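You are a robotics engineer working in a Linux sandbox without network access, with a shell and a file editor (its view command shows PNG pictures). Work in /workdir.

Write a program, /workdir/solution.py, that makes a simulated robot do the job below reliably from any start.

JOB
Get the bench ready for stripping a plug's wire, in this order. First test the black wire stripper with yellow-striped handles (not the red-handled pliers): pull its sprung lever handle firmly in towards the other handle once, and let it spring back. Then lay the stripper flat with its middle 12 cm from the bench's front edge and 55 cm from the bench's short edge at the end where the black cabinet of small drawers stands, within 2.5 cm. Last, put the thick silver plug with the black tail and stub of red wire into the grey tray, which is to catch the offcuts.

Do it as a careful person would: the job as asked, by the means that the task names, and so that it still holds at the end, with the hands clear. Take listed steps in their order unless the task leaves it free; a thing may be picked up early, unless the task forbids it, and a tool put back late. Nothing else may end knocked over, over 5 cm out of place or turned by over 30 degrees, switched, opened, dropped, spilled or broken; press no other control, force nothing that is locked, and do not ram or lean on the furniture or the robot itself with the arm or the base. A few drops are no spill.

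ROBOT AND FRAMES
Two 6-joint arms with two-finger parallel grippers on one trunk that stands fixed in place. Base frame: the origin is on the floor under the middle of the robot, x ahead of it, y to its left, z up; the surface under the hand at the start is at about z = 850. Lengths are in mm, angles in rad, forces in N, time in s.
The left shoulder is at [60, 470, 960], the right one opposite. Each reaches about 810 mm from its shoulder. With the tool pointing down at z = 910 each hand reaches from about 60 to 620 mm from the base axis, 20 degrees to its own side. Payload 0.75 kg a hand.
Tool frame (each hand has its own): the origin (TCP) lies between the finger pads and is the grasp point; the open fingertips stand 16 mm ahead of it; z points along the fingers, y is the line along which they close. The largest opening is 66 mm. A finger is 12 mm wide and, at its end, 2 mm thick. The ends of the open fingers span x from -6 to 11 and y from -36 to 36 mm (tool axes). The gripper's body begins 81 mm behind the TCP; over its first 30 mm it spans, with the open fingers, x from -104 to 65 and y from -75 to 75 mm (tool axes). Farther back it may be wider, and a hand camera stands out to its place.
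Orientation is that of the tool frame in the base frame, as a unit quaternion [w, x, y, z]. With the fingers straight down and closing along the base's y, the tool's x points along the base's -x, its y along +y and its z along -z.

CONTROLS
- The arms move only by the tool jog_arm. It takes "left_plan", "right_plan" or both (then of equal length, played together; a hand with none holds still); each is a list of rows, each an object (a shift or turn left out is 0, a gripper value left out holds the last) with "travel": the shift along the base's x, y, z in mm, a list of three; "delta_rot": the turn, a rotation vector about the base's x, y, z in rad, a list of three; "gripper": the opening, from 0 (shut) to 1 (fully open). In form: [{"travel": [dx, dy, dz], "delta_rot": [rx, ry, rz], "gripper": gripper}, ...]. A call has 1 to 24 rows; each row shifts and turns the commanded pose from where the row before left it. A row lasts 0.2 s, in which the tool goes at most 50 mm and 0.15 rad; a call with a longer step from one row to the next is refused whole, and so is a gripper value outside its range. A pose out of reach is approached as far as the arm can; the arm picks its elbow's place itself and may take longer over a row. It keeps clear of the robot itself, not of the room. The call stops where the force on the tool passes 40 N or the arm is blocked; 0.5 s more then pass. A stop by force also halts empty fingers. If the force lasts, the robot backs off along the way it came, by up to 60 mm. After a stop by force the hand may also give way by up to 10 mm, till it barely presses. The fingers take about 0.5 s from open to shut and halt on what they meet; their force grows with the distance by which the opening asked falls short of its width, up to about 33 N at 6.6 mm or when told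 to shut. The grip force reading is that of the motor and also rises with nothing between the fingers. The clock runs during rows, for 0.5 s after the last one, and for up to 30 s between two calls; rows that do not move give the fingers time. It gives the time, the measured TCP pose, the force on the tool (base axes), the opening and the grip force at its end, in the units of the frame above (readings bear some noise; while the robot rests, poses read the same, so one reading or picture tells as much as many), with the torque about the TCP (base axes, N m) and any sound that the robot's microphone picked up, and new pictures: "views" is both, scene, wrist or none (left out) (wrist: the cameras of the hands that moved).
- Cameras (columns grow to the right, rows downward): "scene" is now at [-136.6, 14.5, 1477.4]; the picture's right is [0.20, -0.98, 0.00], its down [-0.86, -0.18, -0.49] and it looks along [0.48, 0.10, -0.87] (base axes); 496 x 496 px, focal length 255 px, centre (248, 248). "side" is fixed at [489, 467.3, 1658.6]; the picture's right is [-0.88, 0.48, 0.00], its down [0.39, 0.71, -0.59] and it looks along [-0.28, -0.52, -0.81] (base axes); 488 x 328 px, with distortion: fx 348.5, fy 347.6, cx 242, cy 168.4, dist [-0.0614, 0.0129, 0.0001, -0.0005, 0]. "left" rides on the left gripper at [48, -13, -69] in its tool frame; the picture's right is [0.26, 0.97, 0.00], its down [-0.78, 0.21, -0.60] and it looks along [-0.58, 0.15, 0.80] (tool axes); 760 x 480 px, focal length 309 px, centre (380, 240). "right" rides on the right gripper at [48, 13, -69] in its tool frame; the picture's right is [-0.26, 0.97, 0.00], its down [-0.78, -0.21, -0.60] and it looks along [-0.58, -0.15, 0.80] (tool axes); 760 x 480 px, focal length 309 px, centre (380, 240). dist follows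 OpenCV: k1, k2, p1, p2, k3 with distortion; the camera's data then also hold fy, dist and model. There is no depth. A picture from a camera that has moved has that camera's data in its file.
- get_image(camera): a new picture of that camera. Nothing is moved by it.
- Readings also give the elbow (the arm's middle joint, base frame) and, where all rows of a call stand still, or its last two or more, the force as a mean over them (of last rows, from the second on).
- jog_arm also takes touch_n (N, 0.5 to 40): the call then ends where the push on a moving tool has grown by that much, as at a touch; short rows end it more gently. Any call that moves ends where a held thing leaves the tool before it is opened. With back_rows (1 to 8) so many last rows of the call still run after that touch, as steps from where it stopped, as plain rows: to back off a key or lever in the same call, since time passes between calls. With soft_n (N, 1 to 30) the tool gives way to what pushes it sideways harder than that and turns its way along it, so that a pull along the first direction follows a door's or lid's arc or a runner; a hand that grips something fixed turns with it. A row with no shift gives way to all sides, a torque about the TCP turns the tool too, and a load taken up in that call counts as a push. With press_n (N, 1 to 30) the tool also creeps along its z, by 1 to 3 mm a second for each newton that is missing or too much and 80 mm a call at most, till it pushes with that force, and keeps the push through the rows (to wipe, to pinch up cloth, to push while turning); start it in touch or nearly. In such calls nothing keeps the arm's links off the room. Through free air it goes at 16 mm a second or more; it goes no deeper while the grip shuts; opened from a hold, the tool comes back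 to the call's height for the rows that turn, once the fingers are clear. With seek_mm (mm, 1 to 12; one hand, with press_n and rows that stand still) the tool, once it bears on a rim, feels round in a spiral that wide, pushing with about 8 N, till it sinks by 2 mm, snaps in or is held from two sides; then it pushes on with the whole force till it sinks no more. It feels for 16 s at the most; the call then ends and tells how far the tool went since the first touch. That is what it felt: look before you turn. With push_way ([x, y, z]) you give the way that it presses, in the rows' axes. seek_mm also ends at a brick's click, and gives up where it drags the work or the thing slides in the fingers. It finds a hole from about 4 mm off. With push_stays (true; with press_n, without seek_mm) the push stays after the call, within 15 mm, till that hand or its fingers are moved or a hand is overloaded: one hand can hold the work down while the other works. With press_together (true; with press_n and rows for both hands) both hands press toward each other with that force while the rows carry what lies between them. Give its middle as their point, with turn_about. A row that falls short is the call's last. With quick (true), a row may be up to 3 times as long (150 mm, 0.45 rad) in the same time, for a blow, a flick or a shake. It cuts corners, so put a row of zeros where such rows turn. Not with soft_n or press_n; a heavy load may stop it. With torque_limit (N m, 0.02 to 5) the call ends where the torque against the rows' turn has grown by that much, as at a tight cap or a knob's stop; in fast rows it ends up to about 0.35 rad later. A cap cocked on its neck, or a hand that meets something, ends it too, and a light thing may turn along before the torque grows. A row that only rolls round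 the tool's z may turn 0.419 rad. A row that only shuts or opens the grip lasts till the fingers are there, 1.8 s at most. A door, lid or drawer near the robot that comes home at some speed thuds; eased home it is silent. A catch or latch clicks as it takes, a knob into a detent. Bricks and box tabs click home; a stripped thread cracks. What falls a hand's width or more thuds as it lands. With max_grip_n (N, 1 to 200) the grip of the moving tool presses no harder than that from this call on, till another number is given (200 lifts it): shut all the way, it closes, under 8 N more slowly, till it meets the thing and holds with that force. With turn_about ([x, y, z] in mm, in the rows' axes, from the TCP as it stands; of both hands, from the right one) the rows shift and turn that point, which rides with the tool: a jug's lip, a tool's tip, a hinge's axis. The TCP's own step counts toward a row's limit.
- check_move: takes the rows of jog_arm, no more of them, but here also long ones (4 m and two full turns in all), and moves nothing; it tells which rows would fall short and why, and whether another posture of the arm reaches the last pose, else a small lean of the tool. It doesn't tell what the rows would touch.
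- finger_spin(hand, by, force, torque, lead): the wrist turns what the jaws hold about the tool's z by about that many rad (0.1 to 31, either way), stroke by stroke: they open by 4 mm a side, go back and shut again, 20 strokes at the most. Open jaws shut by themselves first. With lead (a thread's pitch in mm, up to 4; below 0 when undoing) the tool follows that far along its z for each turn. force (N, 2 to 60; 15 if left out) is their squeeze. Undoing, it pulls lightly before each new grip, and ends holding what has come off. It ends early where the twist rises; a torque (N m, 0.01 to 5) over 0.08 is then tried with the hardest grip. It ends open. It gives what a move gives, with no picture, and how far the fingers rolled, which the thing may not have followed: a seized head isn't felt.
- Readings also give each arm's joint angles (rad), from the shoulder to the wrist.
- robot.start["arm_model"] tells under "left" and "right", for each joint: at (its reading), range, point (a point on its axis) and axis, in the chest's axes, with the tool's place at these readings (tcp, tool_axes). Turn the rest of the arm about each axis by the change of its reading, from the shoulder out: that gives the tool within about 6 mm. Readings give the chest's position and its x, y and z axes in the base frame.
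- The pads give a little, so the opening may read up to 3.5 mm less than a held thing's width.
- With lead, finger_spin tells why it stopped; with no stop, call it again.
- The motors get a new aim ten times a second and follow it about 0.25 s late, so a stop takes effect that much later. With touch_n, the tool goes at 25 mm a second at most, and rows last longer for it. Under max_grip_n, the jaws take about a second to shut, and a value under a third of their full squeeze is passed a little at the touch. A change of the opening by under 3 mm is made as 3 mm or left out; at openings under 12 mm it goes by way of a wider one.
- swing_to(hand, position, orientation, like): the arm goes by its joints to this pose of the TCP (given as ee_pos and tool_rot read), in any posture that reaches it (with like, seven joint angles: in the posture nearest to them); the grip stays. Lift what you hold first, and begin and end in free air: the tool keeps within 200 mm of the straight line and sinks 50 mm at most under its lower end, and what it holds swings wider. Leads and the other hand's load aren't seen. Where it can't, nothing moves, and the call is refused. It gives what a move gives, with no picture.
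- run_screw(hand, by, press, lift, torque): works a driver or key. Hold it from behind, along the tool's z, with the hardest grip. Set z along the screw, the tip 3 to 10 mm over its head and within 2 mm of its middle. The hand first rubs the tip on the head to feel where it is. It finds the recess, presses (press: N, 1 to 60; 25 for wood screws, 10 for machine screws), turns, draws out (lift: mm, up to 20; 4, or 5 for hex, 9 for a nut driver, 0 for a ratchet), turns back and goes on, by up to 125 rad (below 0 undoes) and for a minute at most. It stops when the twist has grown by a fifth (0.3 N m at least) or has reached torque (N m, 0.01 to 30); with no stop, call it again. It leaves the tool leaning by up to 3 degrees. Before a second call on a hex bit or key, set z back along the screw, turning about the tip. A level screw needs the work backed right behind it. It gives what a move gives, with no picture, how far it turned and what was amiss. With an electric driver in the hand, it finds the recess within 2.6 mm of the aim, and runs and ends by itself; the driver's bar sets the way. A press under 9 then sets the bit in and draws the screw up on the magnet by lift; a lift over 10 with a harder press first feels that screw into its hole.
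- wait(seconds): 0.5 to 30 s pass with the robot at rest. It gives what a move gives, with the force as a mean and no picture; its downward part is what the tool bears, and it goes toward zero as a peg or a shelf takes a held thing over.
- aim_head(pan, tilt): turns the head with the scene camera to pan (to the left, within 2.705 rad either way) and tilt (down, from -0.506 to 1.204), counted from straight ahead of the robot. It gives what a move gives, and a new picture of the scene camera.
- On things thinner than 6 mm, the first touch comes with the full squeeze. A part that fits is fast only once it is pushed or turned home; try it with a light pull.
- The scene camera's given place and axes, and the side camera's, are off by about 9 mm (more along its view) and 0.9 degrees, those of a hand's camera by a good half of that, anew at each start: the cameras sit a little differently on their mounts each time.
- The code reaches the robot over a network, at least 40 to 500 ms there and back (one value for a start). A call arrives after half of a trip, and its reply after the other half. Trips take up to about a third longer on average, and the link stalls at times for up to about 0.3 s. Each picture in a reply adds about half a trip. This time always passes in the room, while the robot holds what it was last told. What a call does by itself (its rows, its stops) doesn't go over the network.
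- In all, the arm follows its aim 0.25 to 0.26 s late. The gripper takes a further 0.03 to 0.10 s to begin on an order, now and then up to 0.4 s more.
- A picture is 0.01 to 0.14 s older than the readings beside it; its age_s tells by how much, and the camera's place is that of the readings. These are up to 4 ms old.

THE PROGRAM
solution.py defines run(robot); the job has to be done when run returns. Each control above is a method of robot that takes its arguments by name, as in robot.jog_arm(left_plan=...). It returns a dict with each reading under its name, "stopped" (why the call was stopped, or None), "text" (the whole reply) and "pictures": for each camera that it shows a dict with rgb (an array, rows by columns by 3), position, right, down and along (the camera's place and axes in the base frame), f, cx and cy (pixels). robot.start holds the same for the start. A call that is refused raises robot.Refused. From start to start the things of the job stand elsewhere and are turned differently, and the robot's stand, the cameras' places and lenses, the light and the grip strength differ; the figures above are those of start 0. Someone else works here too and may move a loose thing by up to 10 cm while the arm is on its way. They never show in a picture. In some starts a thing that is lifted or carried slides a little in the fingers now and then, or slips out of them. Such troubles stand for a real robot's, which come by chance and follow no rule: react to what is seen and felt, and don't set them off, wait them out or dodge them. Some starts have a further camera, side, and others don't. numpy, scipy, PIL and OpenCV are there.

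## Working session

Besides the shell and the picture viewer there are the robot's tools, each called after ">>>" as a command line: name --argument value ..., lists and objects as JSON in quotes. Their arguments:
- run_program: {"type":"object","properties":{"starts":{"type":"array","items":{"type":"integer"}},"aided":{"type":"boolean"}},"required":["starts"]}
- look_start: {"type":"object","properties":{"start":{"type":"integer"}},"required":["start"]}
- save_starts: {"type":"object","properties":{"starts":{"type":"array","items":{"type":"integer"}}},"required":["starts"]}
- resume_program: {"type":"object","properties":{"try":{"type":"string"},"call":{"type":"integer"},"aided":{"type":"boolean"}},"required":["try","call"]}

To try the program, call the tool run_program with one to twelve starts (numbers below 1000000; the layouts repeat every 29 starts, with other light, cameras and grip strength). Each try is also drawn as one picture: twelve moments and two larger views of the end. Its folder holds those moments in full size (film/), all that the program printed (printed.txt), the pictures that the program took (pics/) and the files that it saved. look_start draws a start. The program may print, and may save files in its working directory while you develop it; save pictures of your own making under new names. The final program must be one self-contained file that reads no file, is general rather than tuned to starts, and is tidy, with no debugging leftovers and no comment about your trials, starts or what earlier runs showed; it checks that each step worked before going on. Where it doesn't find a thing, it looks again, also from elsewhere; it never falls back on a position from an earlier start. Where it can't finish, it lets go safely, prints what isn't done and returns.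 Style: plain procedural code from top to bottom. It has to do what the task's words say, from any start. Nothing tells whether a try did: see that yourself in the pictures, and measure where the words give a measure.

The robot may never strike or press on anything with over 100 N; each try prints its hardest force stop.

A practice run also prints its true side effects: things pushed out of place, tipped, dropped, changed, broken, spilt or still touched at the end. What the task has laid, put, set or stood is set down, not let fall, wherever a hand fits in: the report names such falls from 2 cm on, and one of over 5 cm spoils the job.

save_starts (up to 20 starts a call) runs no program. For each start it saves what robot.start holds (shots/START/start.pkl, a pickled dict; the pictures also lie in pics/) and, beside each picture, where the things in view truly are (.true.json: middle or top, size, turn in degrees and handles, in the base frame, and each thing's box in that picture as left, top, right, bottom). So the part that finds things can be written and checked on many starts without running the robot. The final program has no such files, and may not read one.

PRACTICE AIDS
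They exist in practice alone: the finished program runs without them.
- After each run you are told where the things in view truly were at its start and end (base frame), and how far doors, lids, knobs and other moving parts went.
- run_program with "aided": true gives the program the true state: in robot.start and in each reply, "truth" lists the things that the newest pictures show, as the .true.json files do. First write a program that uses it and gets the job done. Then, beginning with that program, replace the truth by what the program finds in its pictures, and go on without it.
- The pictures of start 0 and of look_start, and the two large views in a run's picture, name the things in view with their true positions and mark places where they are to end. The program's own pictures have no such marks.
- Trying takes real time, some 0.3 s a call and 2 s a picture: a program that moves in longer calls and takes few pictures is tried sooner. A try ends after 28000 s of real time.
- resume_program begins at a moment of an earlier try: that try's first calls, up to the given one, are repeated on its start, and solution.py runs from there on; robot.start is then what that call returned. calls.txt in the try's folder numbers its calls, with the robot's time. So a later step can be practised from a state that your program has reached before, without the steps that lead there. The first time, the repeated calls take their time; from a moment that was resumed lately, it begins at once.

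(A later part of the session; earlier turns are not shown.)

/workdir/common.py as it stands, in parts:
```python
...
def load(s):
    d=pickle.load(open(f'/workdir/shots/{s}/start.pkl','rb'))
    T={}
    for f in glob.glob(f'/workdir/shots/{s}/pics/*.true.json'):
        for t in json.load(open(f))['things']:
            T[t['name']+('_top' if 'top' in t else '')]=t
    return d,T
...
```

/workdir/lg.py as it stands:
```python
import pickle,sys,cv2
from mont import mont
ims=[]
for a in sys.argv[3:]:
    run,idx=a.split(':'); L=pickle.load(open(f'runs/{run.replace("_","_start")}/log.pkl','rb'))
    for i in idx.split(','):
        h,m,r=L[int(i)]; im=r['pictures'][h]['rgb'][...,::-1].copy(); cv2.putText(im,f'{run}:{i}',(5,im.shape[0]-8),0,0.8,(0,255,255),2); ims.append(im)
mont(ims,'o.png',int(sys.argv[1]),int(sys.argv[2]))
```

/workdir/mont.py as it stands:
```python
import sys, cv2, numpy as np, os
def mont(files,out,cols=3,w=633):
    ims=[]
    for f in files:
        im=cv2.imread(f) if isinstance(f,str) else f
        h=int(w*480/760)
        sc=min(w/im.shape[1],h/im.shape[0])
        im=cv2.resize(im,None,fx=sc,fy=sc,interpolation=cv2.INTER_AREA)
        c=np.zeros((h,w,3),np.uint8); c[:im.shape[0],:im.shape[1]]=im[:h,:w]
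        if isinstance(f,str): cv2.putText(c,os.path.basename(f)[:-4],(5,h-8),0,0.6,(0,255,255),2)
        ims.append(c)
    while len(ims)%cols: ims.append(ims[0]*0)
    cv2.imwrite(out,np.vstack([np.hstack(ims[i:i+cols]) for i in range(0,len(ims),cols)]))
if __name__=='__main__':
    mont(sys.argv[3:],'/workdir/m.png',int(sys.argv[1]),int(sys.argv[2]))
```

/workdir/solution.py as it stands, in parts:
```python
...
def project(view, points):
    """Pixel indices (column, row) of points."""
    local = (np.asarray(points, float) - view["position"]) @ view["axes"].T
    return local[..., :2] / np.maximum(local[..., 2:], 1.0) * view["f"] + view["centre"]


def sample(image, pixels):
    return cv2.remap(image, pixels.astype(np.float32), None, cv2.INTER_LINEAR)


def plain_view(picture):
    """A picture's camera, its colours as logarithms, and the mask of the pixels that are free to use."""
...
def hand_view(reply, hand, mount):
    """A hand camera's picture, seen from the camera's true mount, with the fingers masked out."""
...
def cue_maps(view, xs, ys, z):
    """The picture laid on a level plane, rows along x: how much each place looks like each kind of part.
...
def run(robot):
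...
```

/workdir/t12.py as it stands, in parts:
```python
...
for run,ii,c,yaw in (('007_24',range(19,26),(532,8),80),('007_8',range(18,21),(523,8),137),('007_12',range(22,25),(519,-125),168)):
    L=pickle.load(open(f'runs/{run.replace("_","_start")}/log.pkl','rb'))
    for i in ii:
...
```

View /workdir/o.png

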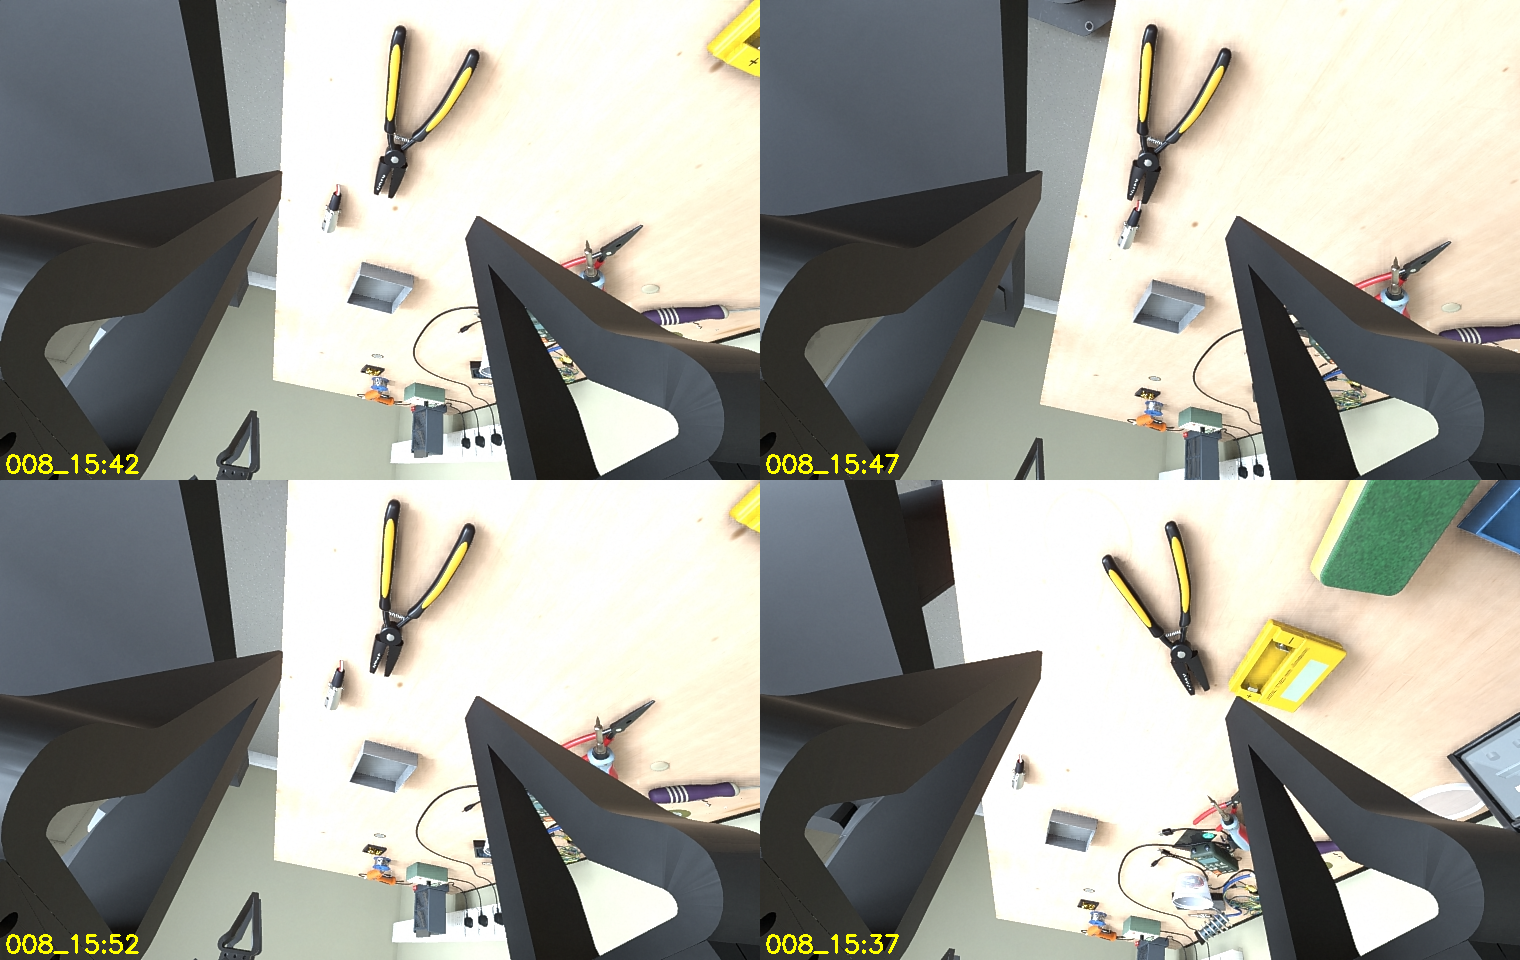

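```bash
cd /workdir && python sm.py 008 | cut -c1-260; grep -n "^r t\|^  \(see\|look\|scene\|guess\)\|ends" runs/008_start6/trace.txt | awk -F: '$1>100' | cut -c1-150 | sed -n '1,170p' | grep -v "dark'"
```

```text
== runs/008_start6 ['True']
  shifts ['[ -92 -213    0        ]', '[ -87 -203     0        ]', '[ 7 -3   0        ]'] ends ['ends [[ 35.  25.   0.]'] scenes 4 looks 60
   l wmax 518 Fmax 23 held z [0, 2, 20, 0, 2, 14, 21, 27, 31, 20, 22, 22, 18, 9, 1] sq ['47.6/29']
   r wmax 563 Fmax 23 held z [0, 14, 32, 40, 43, 39, 39, 39, 49, 35, 37, 36, 30, 22, 14, 4, 0, 0, 15, 31, 38, 45, 40, 38, 39, 48, 36, 37, 37, 30, 20, 12, 2, 0, 0, 15, 31, 35, 47, 38, 39, 39, 48, 38, 36, 34, 30, 20, 12, 4, 0, 1, 14, 34, 44, 43, 41, 40, 50, 38, 
    ! l t58 [394.3 289.3 892.2] [-82.   2.   3.] err [4.7 2.  4.4] w403 F2 Fz-1 o0.0 g22 stopped in row 3 (left hand): the held thing left the tool; the commanded pose is now the measured one 
    ! r t365 [ 378.2 -176.1  904.8] [97. -0.  0.] err [ 0.7 -0.6 11.2] w457 F6 Fz-2 o0.0 g22 stopped in row 1 (right hand): the held thing left the tool; the commanded pose is now the measured one 
   fits [0.61, 0.72, 0.89, 0.92]
== runs/008_start11 ['False']
  shifts [] ends [] scenes 6 looks 34
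   l wmax 563 Fmax 35 held z None sq []
   r wmax 403 Fmax 13 held z None sq []
   fits [0.33, 0.36, 0.39, 0.42]
== runs/008_start15 ['False']
  shifts ['[ -20 -209    0        ]', '[-103 -225    0        ]', '[ -99 -210    0        ]', '[ -96 -199    0        ]', '[ -97 -202    0        ]', '[ -96 -187    0        ]', '[-59  -7   0        ]', '[50  0   0        ]', '[-51   1   0        ]'] ends [] s
   l wmax 556 Fmax 27 held z [0, 14, 0, 13, 20, 34, 30, 21, 20, 12, 5, 1, -2, 2, 12, 16, 22, 22, 15, 11, 11, 6, 1, -2, -2, 10, 20, 43, 26, 17, 11, 1, -2, -2, 1, 6, 14] sq ['47.3/32']
   r wmax 406 Fmax 14 held z None sq []
    ! l t147 [460.8 189.  892.4] [-46.   3. -10.] err [22.2 40.3  2.5] w472 F4 Fz1 o0.0 g26 stopped in row 1 (left hand): the held thing left the tool; the commanded pose is now the measured one 
    ! l t322 [361.3   3.5 892.1] [-79.   2. -11.] err [49.2 -2.   4.5] w534 F1 Fz-1 o0.0 g22 stopped in row 1 (left hand): the held thing left the tool; the commanded pose is now the measured one 
   fits [0.78, 0.89, 0.94, 0.94]
== runs/008_start21 ['False']
  shifts ['[ -50 -194    0        ]', '[ 2 -2  0        ]'] ends [] scenes 7 looks 34
   l wmax 531 Fmax 21 held z [0, 2, 17, 36, 22, 20, 21, 16, 8, 1] sq ['47.5/33']
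   r wmax 549 Fmax 25 held z [0, 10, 26, 38, 46, 43, 40, 42, 40, 48, 28, 22, 15, 6, 3] sq []
   fits [0.89, 0.94, 0.94, 0.94]
== runs/008_start24 ['False']
  shifts ['[  78 -207    0        ]', '[ 2 -1  0        ]'] ends [] scenes 7 looks 36
   l wmax 541 Fmax 23 held z [0, 7, 19, 31, 22, 22, 20, 20, 17, 9, 0] sq ['46.4/26']
   r wmax 555 Fmax 27 held z [0, 3, 34, 47, 42, 41, 40, 41, 40, 40, 37, 30, 24, 15, 9, 7, 7] sq []
   fits [0.78, 0.92, 0.97, 1.0]
== runs/008_start33 ['True']
  shifts ['[ -57 -183    0        ]', '[ 8 -2  0        ]'] ends ['ends [[ 33.  12.   0.]'] scenes 4 looks 21
   l wmax 532 Fmax 21 held z [0, 2, 18, 37, 22, 21, 21, 14, 8, 1] sq ['46.9/33']
   r wmax 481 Fmax 19 held z [0, 15, 36, 44, 38, 40, 39, 45, 28, 23, 14, 4, 2] sq []
   fits [0.75, 0.94, 0.94, 1.0]
119:  look 17
124:  look 18
130:  scene 19
131:  guess [ 400. -208.] 0.71
132:r t116 [ 395.4 -241.5 1024.2] [87.  1. -0.] err [-3.1 -5.  -1.8] w487 F14 Fz-4 o66.0 g0  
133:  look 20
134:  see [ 400. -197.] 84 {'score': 0.95, 'grey': 0.95}
135:r t119 [ 400.6 -213.3  970.3] [85. -0. -1.] err [2.9 0.6 4.3] w473 F6 Fz6 o66.0 g0  
136:  look 21
137:  see [ 400. -197.] 84 {'score': 0.8, 'grey': 0.8}
138:r t123 [ 310.1 -439.9 1067.2] [ 0. -1.  1.] err [ 0.2  6.5 -2.8] w399 F11 Fz4 o66.0 g0  
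139:  scene 22
140:  guess [344. -40.] 0.3
141:r t128 [ 342.9  -71.1 1025.9] [127.  -5.  -4.] err [-0.8 -2.3  0.9] w538 F15 Fz-4 o66.0 g0  
142:  look 23
143:  see [340. -28.] -56 {'score': 0.69, 'black': 0.86, 'red': 0.44, 'silver': 0.78}
144:r t131 [340.  -39.5 953.9] [124.  -3.  -4.] err [ 1.1 -4.4  3.1] w534 F4 Fz4 o66.0 g0  
145:  look 24
146:  see [342. -31.] -56 {'score': 0.67, 'black': 0.83, 'red': 0.44, 'silver': 0.74}
147:r t134 [332.5 -24.8 903.3] [124.  -2.  -1.] err [-1.8 -1.  -2.7] w535 F18 Fz-0 o66.0 g0  
148:  look 25
149:  see [340. -33.] -56 {'score': 0.58, 'black': 0.87, 'red': 0.17, 'silver': 0.7}
150:r t137 [332.7 -23.4 902.5] [124.  -2.  -1.] err  w536 F19 Fz-1 o40.0 g0  
151:r t137 [330.5 -17.6 892.8] [124.  -1.  -0.] err [ 0.7 -0.3  0.1] w539 F21 Fz-2 o40.0 g0  
152:r t138 [329.  -16.6 884.6] [124.  -1.   0.] err [-0.8  0.7  0.8] w540 F14 Fz1 o40.0 g0  
153:r t139 [330.1 -14.8 878.5] [124.  -2.  -0.] err [0.3 2.5 2.9] w538 F7 Fz5 o40.0 g0  
154:r t140 [328.9 -17.4 870.6] [124.  -1.  -0.] err [-0.9 -0.1  1.1] w534 F7 Fz6 o40.0 g0  
155:r t141 [328.8 -18.1 866.5] [124.  -1.   0.] err [-1.  -0.8 -1.2] w535 F21 Fz2 o40.2 g0  
156:r t142 [328.  -18.6 866.3] [124.  -0.   0.] err  w535 F18 Fz4 o18.2 g29  
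157:r t143 [327.8 -21.  880.6] [124.   1.   1.] err [ -0.2  -2.4 -21.7] w541 F9 Fz-7 o18.2 g30  
158:r t144 [329.2 -17.8 897.9] [124.   0.   0.] err [ 1.2  0.8 -4.4] w545 F8 Fz-8 o18.2 g29  
159:r t145 [330.2 -17.3 906. ] [124.  -1.  -0.] err [2.2 1.3 3.7] w545 F22 Fz-2 o18.2 g29  
160:r t146 [345.6 -66.5 909.3] [115.  -1.   0.] err [-1.2  2.9  5.5] w515 F21 Fz-0 o18.2 g29  
161:r t147 [ 362.8 -122.1  905.7] [104.  -1.   0.] err [-0.5 -0.6  1.9] w481 F18 Fz-1 o18.2 g29  
162:r t148 [ 378.5 -174.4  905.4] [94. -1.  0.] err [-1.4 -0.7  1.6] w457 F18 Fz-1 o18.2 g29  
163:r t149 [ 397.7 -225.5  905.4] [84.  0.  0.] err [1.2 0.3 1.6] w442 F17 Fz-1 o18.2 g29  
164:  look 26
165:  see [ 402. -200.] 84 {'score': 0.34, 'grey': 0.34}
166:  see [ 380. -216.] 108 {'score': -1.0, 'grey': 0.18}
167:  see [ 380. -216.] 108 {'score': -1.0, 'grey': 0.18}
168:r t152 [ 380.9 -174.7  915.4] [93. -1. -1.] err [ 0.5 -0.7 11.6] w458 F16 Fz-3 o18.2 g29  
169:r t153 [ 362.8 -123.7  901.4] [104.  -0.   0.] err [-0.1 -1.5 -2.4] w481 F17 Fz-2 o18.2 g30  
170:r t154 [345.3 -70.6 903.1] [114.  -0.   0.] err [-0.1 -0.2 -0.7] w512 F18 Fz-3 o18.2 g29  
171:r t155 [327.2 -19.6 902.4] [124.  -0.   0.] err [-0.8 -1.  -1.4] w543 F22 Fz-3 o18.2 g29  
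172:r t156 [327.9 -16.5 895.9] [124.  -1.  -0.] err [-0.1  2.1  4.6] w542 F6 Fz5 o18.2 g29  
173:r t157 [327.5 -18.4 888.4] [125.  -1.   0.] err [-0.5  0.2  1.5] w539 F6 Fz5 o18.2 g29  
174:r t157 [327.2 -18.1 880.3] [124.  -0.   0.] err [-0.8  0.5  0.9] w538 F7 Fz6 o18.2 g29  
175:r t158 [328.  -18.5 870.4] [124.  -0.   0.] err [ 0.   0.1 -0.9] w536 F7 Fz5 o18.2 g29  
176:r t159 [329.  -18.5 866.5] [124.  -0.   0.] err [1.  0.1 0.2] w535 F7 Fz6 o18.2 g29  
177:r t160 [330.6 -17.8 866.6] [124.  -1.   0.] err  w536 F6 Fz5 o31.6 g0  
178:r t161 [327.9 -22.2 888.7] [124.   2.   1.] err [ -2.7  -4.4 -27.6] w545 F9 Fz-9 o32.2 g0  
179:r t162 [331.4 -16.6 916.1] [124.  -1.   0.] err [ 0.8  1.2 -0.2] w550 F9 Fz-8 o32.2 g0  
180:r t163 [332.6 -14.3 952.1] [124.  -1.   0.] err [1.2 2.3 2.1] w563 F8 Fz-8 o32.2 g0  
181:r t165 [ 401.  -219.  1040.3] [85. -2. -0.] err [ 4.5  6.8 14.3] w504 F16 Fz3 o66.0 g0  
182:  look 27
183:  see [ 398. -196.] 84 {'score': 0.89, 'grey': 0.89}
184:r t167 [ 393.3 -217.   980.4] [84. -1. -1.] err [-2.9 -4.6 14.4] w468 F6 Fz6 o66.0 g0  
185:  look 28
186:  see [ 400. -197.] 84 {'score': 0.86, 'grey': 0.86}
187:  look 29
188:  see [ 352. -216.] 72 {'score': 0.22, 'darker': 0.65, 'lighter': 0.14, 'red': -0.12}
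189:  see [ 360. -155.] 76 {'score': 0.19, 'darker': 0.73, 'lighter': 0.0, 'red': -0.18}
190:  see [ 444. -162.] 104 {'score': 0.18, 'darker': 0.7, 'lighter': -0.04, 'red': -0.13}
191:r t172 [ 341.8  -67.8 1018.1] [123.  -5.  -4.] err [ 2.4 -3.6 -6.7] w534 F20 Fz-6 o66.0 g0  
192:  look 30
193:  see [338. -32.] -52 {'score': 0.73, 'black': 0.88, 'red': 0.53, 'silver': 0.79}
194:r t174 [333.6 -38.8 952.3] [128.  -3.  -2.] err [-1.7 -2.3  1.4] w535 F19 Fz-3 o66.0 g0  
195:  look 31
196:  see [338. -35.] -52 {'score': 0.73, 'black': 0.89, 'red': 0.57, 'silver': 0.73}
197:r t177 [331.3 -27.7 905.3] [128.  -1.  -0.] err [ 0.3 -0.8 -0.7] w536 F18 Fz-0 o66.0 g0  
198:  look 32
199:  see [338. -36.] -52 {'score': 0.63, 'black': 0.91, 'red': 0.28, 'silver': 0.68}
200:r t180 [331.7 -26.1 905.1] [128.  -1.  -0.] err  w536 F7 Fz3 o40.0 g0  
201:r t181 [327.7 -19.9 892.9] [128.  -0.   0.] err [0.9 1.1 0.4] w539 F22 Fz-3 o40.0 g0  
202:r t181 [327.3 -19.8 887.6] [128.   0.   0.] err [0.5 1.2 3.7] w539 F5 Fz4 o40.0 g0  
203:r t182 [326.8 -20.5 878.8] [128.  -0.  -0.] err [-0.   0.5  0.2] w536 F7 Fz6 o40.0 g0  
204:r t183 [326.4 -20.7 871.2] [128.  -0.  -0.] err [-0.4  0.3  1.4] w534 F7 Fz6 o40.0 g0  
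205:r t184 [325.1 -21.3 867. ] [128.   0.  -0.] err [-1.7 -0.3 -0.5] w532 F7 Fz5 o40.0 g0  
206:r t185 [325.2 -21.7 866.4] [128.   0.  -0.] err  w532 F6 Fz6 o18.5 g29  
207:r t186 [322.7 -24.3 881.2] [128.   2.   1.] err [ -2.5  -2.6 -21.2] w539 F9 Fz-8 o18.5 g29  
208:r t187 [325.  -21.9 897.7] [128.   1.  -0.] err [-0.2 -0.2 -4.7] w541 F12 Fz-5 o18.5 g29  
209:r t188 [326.4 -21.5 904. ] [128.   0.   0.] err [1.2 0.2 1.6] w541 F13 Fz-5 o18.5 g29  
210:r t189 [342.7 -68.5 910.9] [117.  -1.  -0.] err [-1.2  4.1  7. ] w512 F21 Fz-0 o18.5 g29  
211:r t190 [ 362.5 -125.1  906.6] [106.  -0.   0.] err [ 1.1 -1.4  2.7] w481 F18 Fz-1 o18.5 g29  
212:r t191 [ 376.8 -174.6  904.4] [95. -0.  0.] err [-2.2  0.2  0.5] w456 F17 Fz-1 o18.5 g30  
213:r t193 [ 399.3 -225.7  904.9] [84. -0. -0.] err [2.8 0.1 1. ] w442 F17 Fz-1 o18.5 g28  
214:  look 33
215:  see [ 402. -200.] 84 {'score': 0.35, 'grey': 0.35}
216:  see [ 380. -216.] 108 {'score': -1.0, 'grey': 0.17}
217:  see [ 380. -216.] 108 {'score': -1.0, 'grey': 0.17}
218:r t195 [ 380.9 -177.5  914.6] [94. -1. -1.] err [ 0.2 -2.6 10.7] w456 F16 Fz-3 o18.5 g29  
219:r t196 [ 361.3 -123.2  902.6] [106.   0.   0.] err [-0.9  0.6 -1.3] w481 F17 Fz-3 o18.5 g28  
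220:r t197 [345.1 -74.  903.6] [117.   0.  -0.] err [ 1.4 -1.2 -0.3] w509 F18 Fz-2 o18.5 g29  
221:r t198 [325.5 -21.3 903.6] [128.   0.   0.] err [ 0.3  0.4 -0.3] w541 F22 Fz-4 o18.5 g29  
222:r t199 [325.6 -19.9 895.8] [129.  -0.  -0.] err [0.4 1.8 4.4] w539 F7 Fz5 o18.5 g29  
223:r t200 [324.4 -22.  886.4] [129.   1.  -0.] err [-0.8 -0.3 -0.4] w537 F7 Fz6 o18.5 g29  
224:r t201 [325.2 -20.9 878.4] [129.   0.  -0.] err [0.  0.8 1. ] w536 F6 Fz5 o18.5 g29  
225:r t202 [324.6 -22.4 868.3] [128.   0.  -0.] err [-0.6 -0.7 -1.1] w532 F6 Fz5 o18.5 g29  
226:r t202 [324.5 -22.9 866.7] [128.   0.  -0.] err [-0.7 -1.2  0.3] w532 F6 Fz5 o18.5 g29  
227:r t204 [325.9 -22.9 866.3] [128.   0.   0.] err  w532 F6 Fz6 o32.4 g0  
228:r t205 [324.8 -24.1 893.4] [128.   2.   1.] err [ -1.1  -1.2 -23. ] w544 F7 Fz-7 o32.4 g0  
229:r t206 [326.4 -22.3 916.7] [128.   0.   0.] err [0.5 0.6 0.3] w545 F9 Fz-9 o32.4 g0  
230:r t206 [327.5 -19.7 949.3] [128.   0.   0.] err [ 1.1  2.6 -0.7] w558 F8 Fz-8 o32.4 g0  
231:r t208 [ 397.9 -220.4 1039. ] [85. -2.  0.] err [ 1.4  5.4 13. ] w501 F18 Fz3 o66.0 g0  
232:  look 34
233:  see [ 398. -196.] 84 {'score': 0.9, 'grey': 0.9}
234:r t210 [ 394.6 -217.5  982. ] [84. -1. -1.] err [-1.6 -5.1 16. ] w469 F6 Fz6 o66.0 g0  
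235:  look 35
236:  see [ 400. -197.] 84 {'score': 0.86, 'grey': 0.86}
237:  look 36
238:  see [ 356. -192.] -84 {'score': 0.24, 'darker': 0.71, 'lighter': 0.19, 'red': -0.18}
239:  see [ 444. -162.] 104 {'score': 0.18, 'darker': 0.7, 'lighter': -0.03, 'red': -0.13}
240:  see [ 352. -242.] 84 {'score': 0.1, 'darker': 0.57, 'lighter': -0.11, 'red': -0.16}
241:r t215 [ 339.1  -68.3 1018.5] [127.  -5.  -3.] err [ 1.4 -3.5 -6.5] w534 F20 Fz-6 o66.0 g0  
242:  look 37
243:  see [332. -39.] -44 {'score': 0.76, 'black': 0.89, 'red': 0.67, 'silver': 0.73}
244:r t218 [326.1 -40.4 952.4] [136.  -2.  -0.] err [-2.5 -0.3  1.5] w535 F15 Fz-2 o66.0 g0  
245:  look 38
246:  see [332. -42.] -44 {'score': 0.76, 'black': 0.9, 'red': 0.66, 'silver': 0.71}
247:r t220 [325.5 -31.4 910.6] [136.  -1.  -0.] err [0.9 3.  4.6] w532 F7 Fz6 o66.0 g0  
248:  look 39
249:  see [334. -42.] -48 {'score': 0.59, 'black': 0.91, 'red': 0.15, 'silver': 0.7}
250:r t223 [325.1 -31.6 908.6] [136.  -1.   0.] err  w531 F5 Fz5 o40.0 g0  
251:r t224 [322.7 -28.7 893.8] [132.   0.   0.] err [ 1.9 -0.8  1.3] w531 F7 Fz5 o40.0 g0  
252:r t225 [320.8 -28.4 883.9] [132.   0.  -0.] err [ 0.  -0.5 -0.9] w528 F6 Fz6 o40.0 g0  
253:r t226 [321.  -27.6 875.2] [132.   0.  -0.] err [0.2 0.3 0.3] w526 F7 Fz6 o40.0 g0  
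254:r t226 [320.6 -28.2 867. ] [132.   0.  -0.] err [-0.2 -0.3 -0.5] w524 F7 Fz6 o40.0 g0  
255:r t228 [319.1 -28.9 866. ] [132.   0.   0.] err  w523 F10 Fz4 o18.3 g29  
256:r t229 [317.6 -30.8 881.3] [132.   2.   1.] err [ -1.5  -1.9 -20.7] w531 F9 Fz-8 o18.3 g29  
257:r t230 [318.8 -28.8 897.6] [132.   0.   0.] err [-0.3  0.1 -4.4] w531 F7 Fz-5 o18.3 g29  
258:r t230 [319.  -28.3 901. ] [132.   0.   0.] err [-0.1  0.6 -1. ] w532 F9 Fz-9 o18.3 g29  
259:r t232 [337.3 -74.2 913.1] [120.  -0.   1.] err [-1.1  3.5  9.6] w506 F21 Fz-0 o18.3 g29  
260:r t233 [ 358.8 -125.3  904.6] [108.  -0.   1.] err [1.1 1.7 1.1] w479 F19 Fz-1 o18.3 g29  
261:r t234 [ 376.9 -177.4  905.1] [96. -0.  0.] err [-0.2 -1.   1.6] w456 F18 Fz-1 o18.2 g29  
262:r t235 [ 396.9 -227.8  905.6] [84. -0.  0.] err [ 0.4 -2.   2.1] w440 F16 Fz-2 o18.2 g29  
263:  look 40
264:  see [ 402. -200.] 84 {'score': 0.34, 'grey': 0.34}
265:  see [ 380. -216.] 108 {'score': -1.0, 'grey': 0.17}
266:  see [ 380. -216.] 108 {'score': -1.0, 'grey': 0.17}
267:r t237 [ 379.8 -181.3  914.4] [95. -1. -1.] err [ 2.1 -2.9 10.9] w453 F15 Fz-3 o18.2 g29  
268:r t238 [ 358.5 -128.5  904.7] [107.  -0.   0.] err [0.3 0.1 1.2] w476 F17 Fz-3 o18.2 g29  
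269:r t240 [340.5 -77.9 902.8] [120.   0.   0.] err [ 1.8  0.8 -0.7] w504 F18 Fz-3 o18.2 g29  
270:r t241 [317.2 -28.3 900.2] [132.   0.   0.] err [-1.9  0.6 -3.3] w531 F21 Fz-2 o18.2 g29  
271:r t242 [318.5 -26.6 896. ] [133.  -0.  -0.] err [-0.6  2.3  5. ] w530 F7 Fz5 o18.2 g30  
272:r t242 [318.2 -29.4 886.7] [132.   0.   0.] err [-0.9 -0.5 -0.3] w527 F5 Fz4 o18.2 g29  
273:r t243 [319.6 -29.2 878.7] [132.   0.   0.] err [ 0.5 -0.3  1. ] w526 F6 Fz5 o18.2 g29  
274:r t244 [320.1 -29.2 870.2] [131.   0.   0.] err [ 1.  -0.3  0.5] w524 F4 Fz4 o18.2 g29  
275:r t245 [320.1 -29.7 866.1] [131.   0.   1.] err [ 1.  -0.8  0.1] w524 F9 Fz8 o18.2 g29  
276:r t246 [321.2 -28.6 866.3] [132.  -0.   1.] err  w524 F10 Fz6 o31.7 g0  
277:r t247 [319.9 -30.6 890.6] [132.   2.   1.] err [ -1.3  -2.  -25.4] w536 F8 Fz-8 o32.2 g0  
278:r t248 [320.3 -26.9 916.2] [132.  -0.   1.] err [-0.9  1.7  0.2] w537 F9 Fz-4 o32.2 g0  
279:r t249 [321.3 -25.1 948.3] [132.  -0.   1.] err [ 1.   1.8 -1.7] w549 F9 Fz-9 o32.2 g0  
280:r t251 [ 398.2 -219.7 1038. ] [85. -2.  0.] err [ 1.7  6.1 12. ] w501 F18 Fz4 o66.0 g0  
281:  look 41
282:  see [ 398. -196.] 84 {'score': 0.91, 'grey': 0.91}
283:r t253 [ 394.7 -216.9  981.1] [84. -1. -1.] err [-1.5 -4.5 15.1] w470 F6 Fz6 o66.0 g0  
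284:  look 42
285:  see [ 400. -197.] 84 {'score': 0.85, 'grey': 0.85}
286:  look 43
287:  see [ 356. -190.] -84 {'score': 0.24, 'darker': 0.71, 'lighter': 0.21, 'red': -0.19}
288:  see [ 444. -161.] 104 {'score': 0.18, 'darker': 0.7, 'lighter': -0.03, 'red': -0.13}
289:  see [ 352. -240.] 80 {'score': 0.11, 'darker': 0.58, 'lighter': -0.1, 'red': -0.16}
290:r t258 [ 339.5  -70.7 1020.1] [131.  -4.  -3.] err [ 2.5 -1.9 -5.1] w537 F20 Fz-7 o66.0 g0  
291:  look 44
292:  see [336. -39.] -48 {'score': 0.74, 'black': 0.84, 'red': 0.63, 'silver': 0.76}
293:r t260 [328.1 -41.2 957.2] [132.  -2.  -1.] err [-4.6 -0.   6.2] w534 F6 Fz5 o66.0 g0  
294:  look 45
295:  see [334. -41.] -48 {'score': 0.74, 'black': 0.89, 'red': 0.65, 'silver': 0.67}
```

```bash
cd /workdir && grep -A4 -n "look" runs/008_start21/trace.txt | grep -B1 "lighter" | head -12; grep -A4 -n "look" runs/008_start24/trace.txt | grep -B1 "lighter" | head; for s in 21 24 33; do grep -B1 "'grey'" runs/008_start$s/trace.txt | cut -c1-80 | tr '\n' ' '; echo; done; python lg.py 3 620 008_6:26,28,59 008_33:18,20
```

```text
140:  look 24
141-  see [ 408. -269.] -96 {'score': 0.24, 'darker': 0.3, 'lighter': 0.43, 'red': -0.02}
142-  see [ 362. -223.] 88 {'score': 0.17, 'darker': 0.67, 'lighter': -0.05, 'red': -0.11}
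143-  see [ 440. -214.] 108 {'score': 0.15, 'darker': 0.49, 'lighter': 0.23, 'red': -0.26}
147:  look 25
148-  see [ 429. -259.] 80 {'score': 0.26, 'darker': 0.58, 'lighter': 0.45, 'red': -0.26}
149-  see [ 477. -215.] 108 {'score': 0.18, 'darker': 0.69, 'lighter': -0.04, 'red': -0.12}
150-  see [ 394. -215.] 80 {'score': 0.18, 'darker': 0.58, 'lighter': 0.16, 'red': -0.21}
  look 15   see [ 404. -259.] 92 {'score': 0.88, 'grey': 0.88} --   look 16   see [ 402. -256.] 92 {'score': 0.79, 'grey': 0.79} --   look 21   see [ 404. -264.] 84 {'score': 0.36, 'grey': 0.36} --   look 22   see [ 404. -259.] 92 {'score': 0.85, 'grey': 0.85} --   look 23   see [ 402. -256.] 92 {'score': 0.8, 'grey': 0.8} 
  look 15   see [ 442. -255.] 92 {'score': 0.94, 'grey': 0.94} --   look 16   see [ 442. -255.] 92 {'score': 0.95, 'grey': 0.95} --   look 17   see [ 446. -254.] 92 {'score': 0.9, 'grey': 0.9} --   look 22   see [ 450. -261.] 92 {'score': 0.47, 'grey': 0.47} --   look 23   see [ 436. -256.] 92 {'score': 0.9, 'grey': 0.9} --   look 24   see [ 439. -255.] 92 {'score': 0.88, 'grey': 0.88} 
  look 15   see [ 403. -241.] 88 {'score': 0.94, 'grey': 0.94} --   look 16   see [ 402. -241.] 88 {'score': 0.85, 'grey': 0.85} --   look 21   see [ 400. -248.] 92 {'score': 0.41, 'grey': 0.41} --   look 22   see [ 400. -241.] 88 {'score': 0.91, 'grey': 0.91} --   look 23   see [ 400. -244.] 88 {'score': 0.86, 'grey': 0.86} 
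```

View /workdir/o.png

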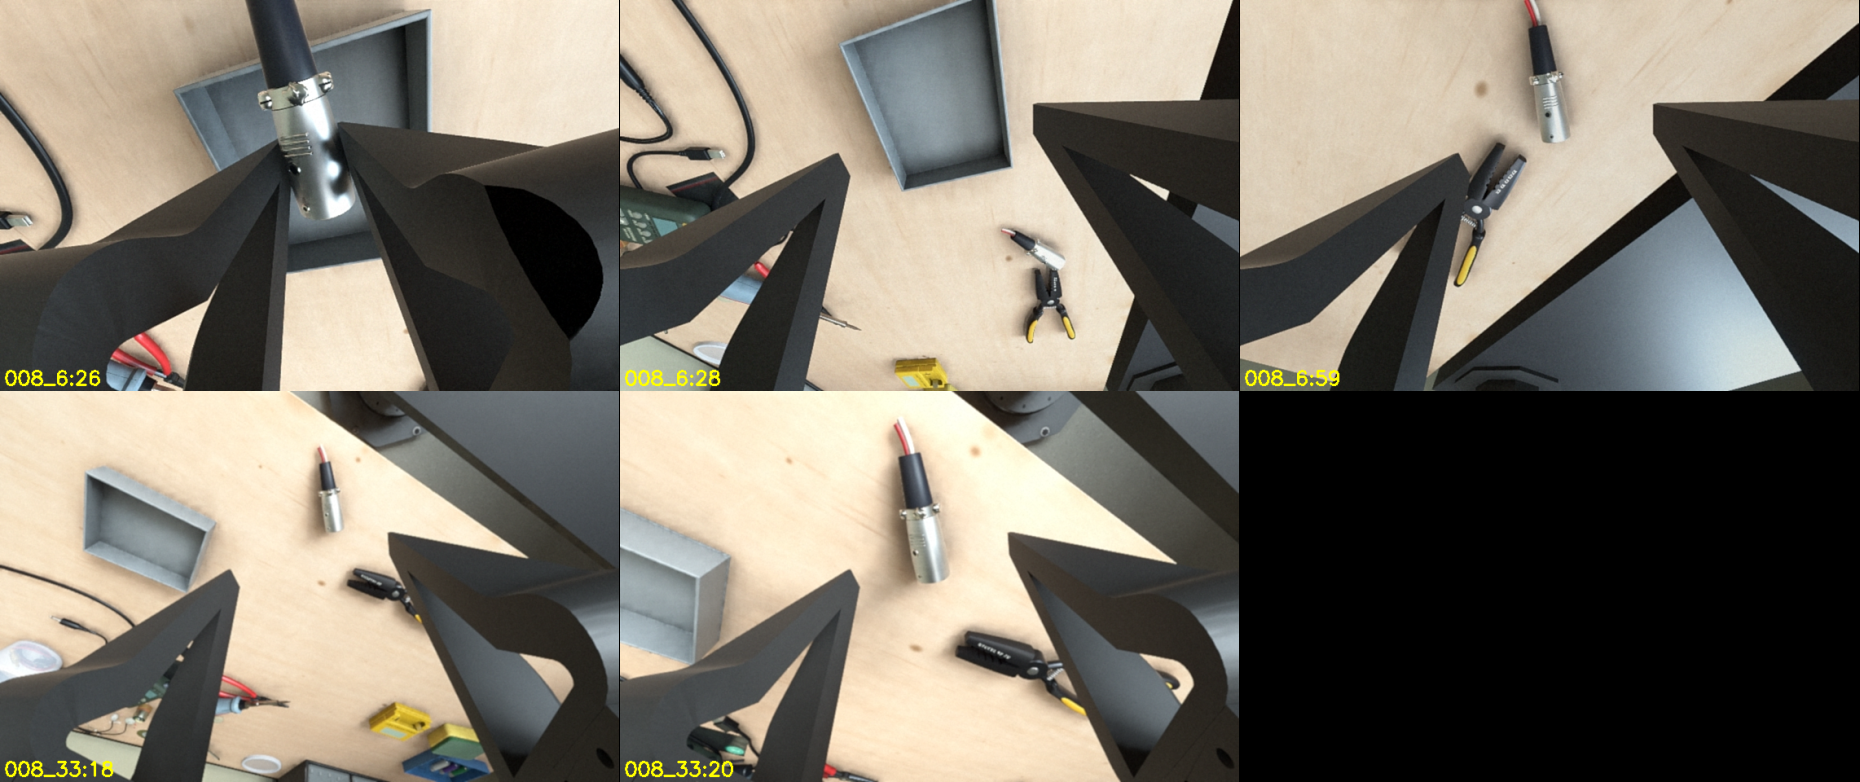

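```bash
cd /workdir && python lg.py 3 620 008_21:22,24,21 008_24:23,25,22 008_33:23,24 008_6:63
```

```text
(no output)
```

View /workdir/o.png

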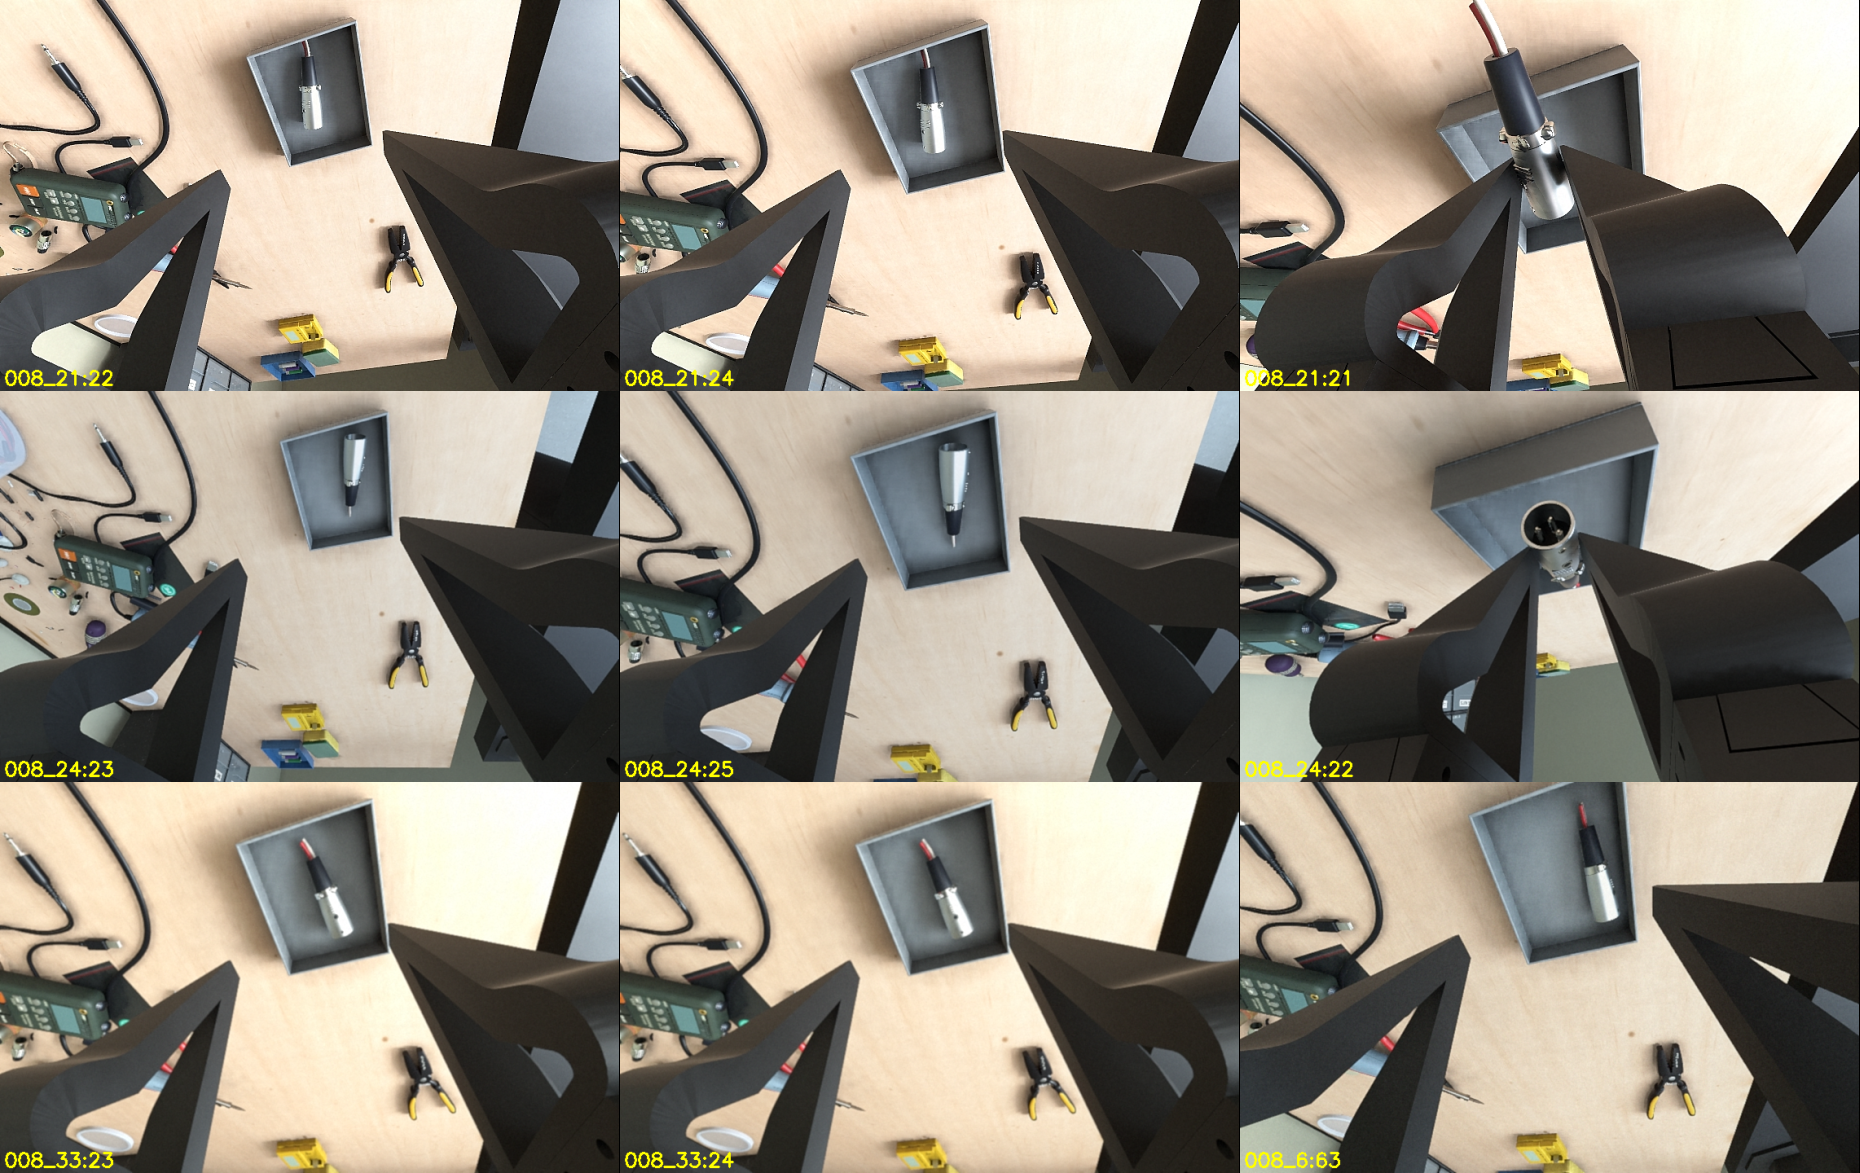

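```bash
cd /workdir && cat > t15.py <<'E'
import pickle,sys
from solution import *
from builtins import print
from mont import mont
def getv(run,i):
    h,m,r=pickle.load(open(f'runs/{run.replace("_","_start")}/log.pkl','rb'))[i]
    return hand_view(r,h,m) if h!='scene' else plain_view(r['pictures']['scene'])
def panel(run,i,c,z,cues,step=1.0,half=110):
    v=getv(run,i); xs=c[0]+np.arange(-half,half,step); ys=c[1]+np.arange(-half,half,step)
    M=cue_maps(v,xs,ys,850+z)
    px=project(v,np.stack(np.meshgrid(xs,ys,[850+z],indexing='ij'),-1)[:,:,0])
    im=np.uint8(np.clip(np.exp(sample(v['light'],px))-12,0,255))[...,::-1]
    out=[im]+[np.uint8(255*np.repeat(M[k][...,None],3,2)) for k in cues]
    return np.hstack(out)
if __name__=='__main__':
    A=[panel(r,i,c,25,['grey'],1.0) for r,i,c in (('008_6',26,(400,-200)),('008_21',21,(400,-257)),('008_24',22,(445,-255)),('008_33',21,(400,-241)))]
    B=[panel(r,i,c,9,['lighter','darker','red'],1.0) for r,i,c in (('008_6',63,(400,-200)),('008_21',24,(400,-257)),('008_24',25,(445,-255)),('008_6',29,(400,-200)))]
    cv2.imwrite('o.png',np.hstack([np.vstack(A),np.vstack(B)]))
E
python t15.py
```

```text
(no output)
```

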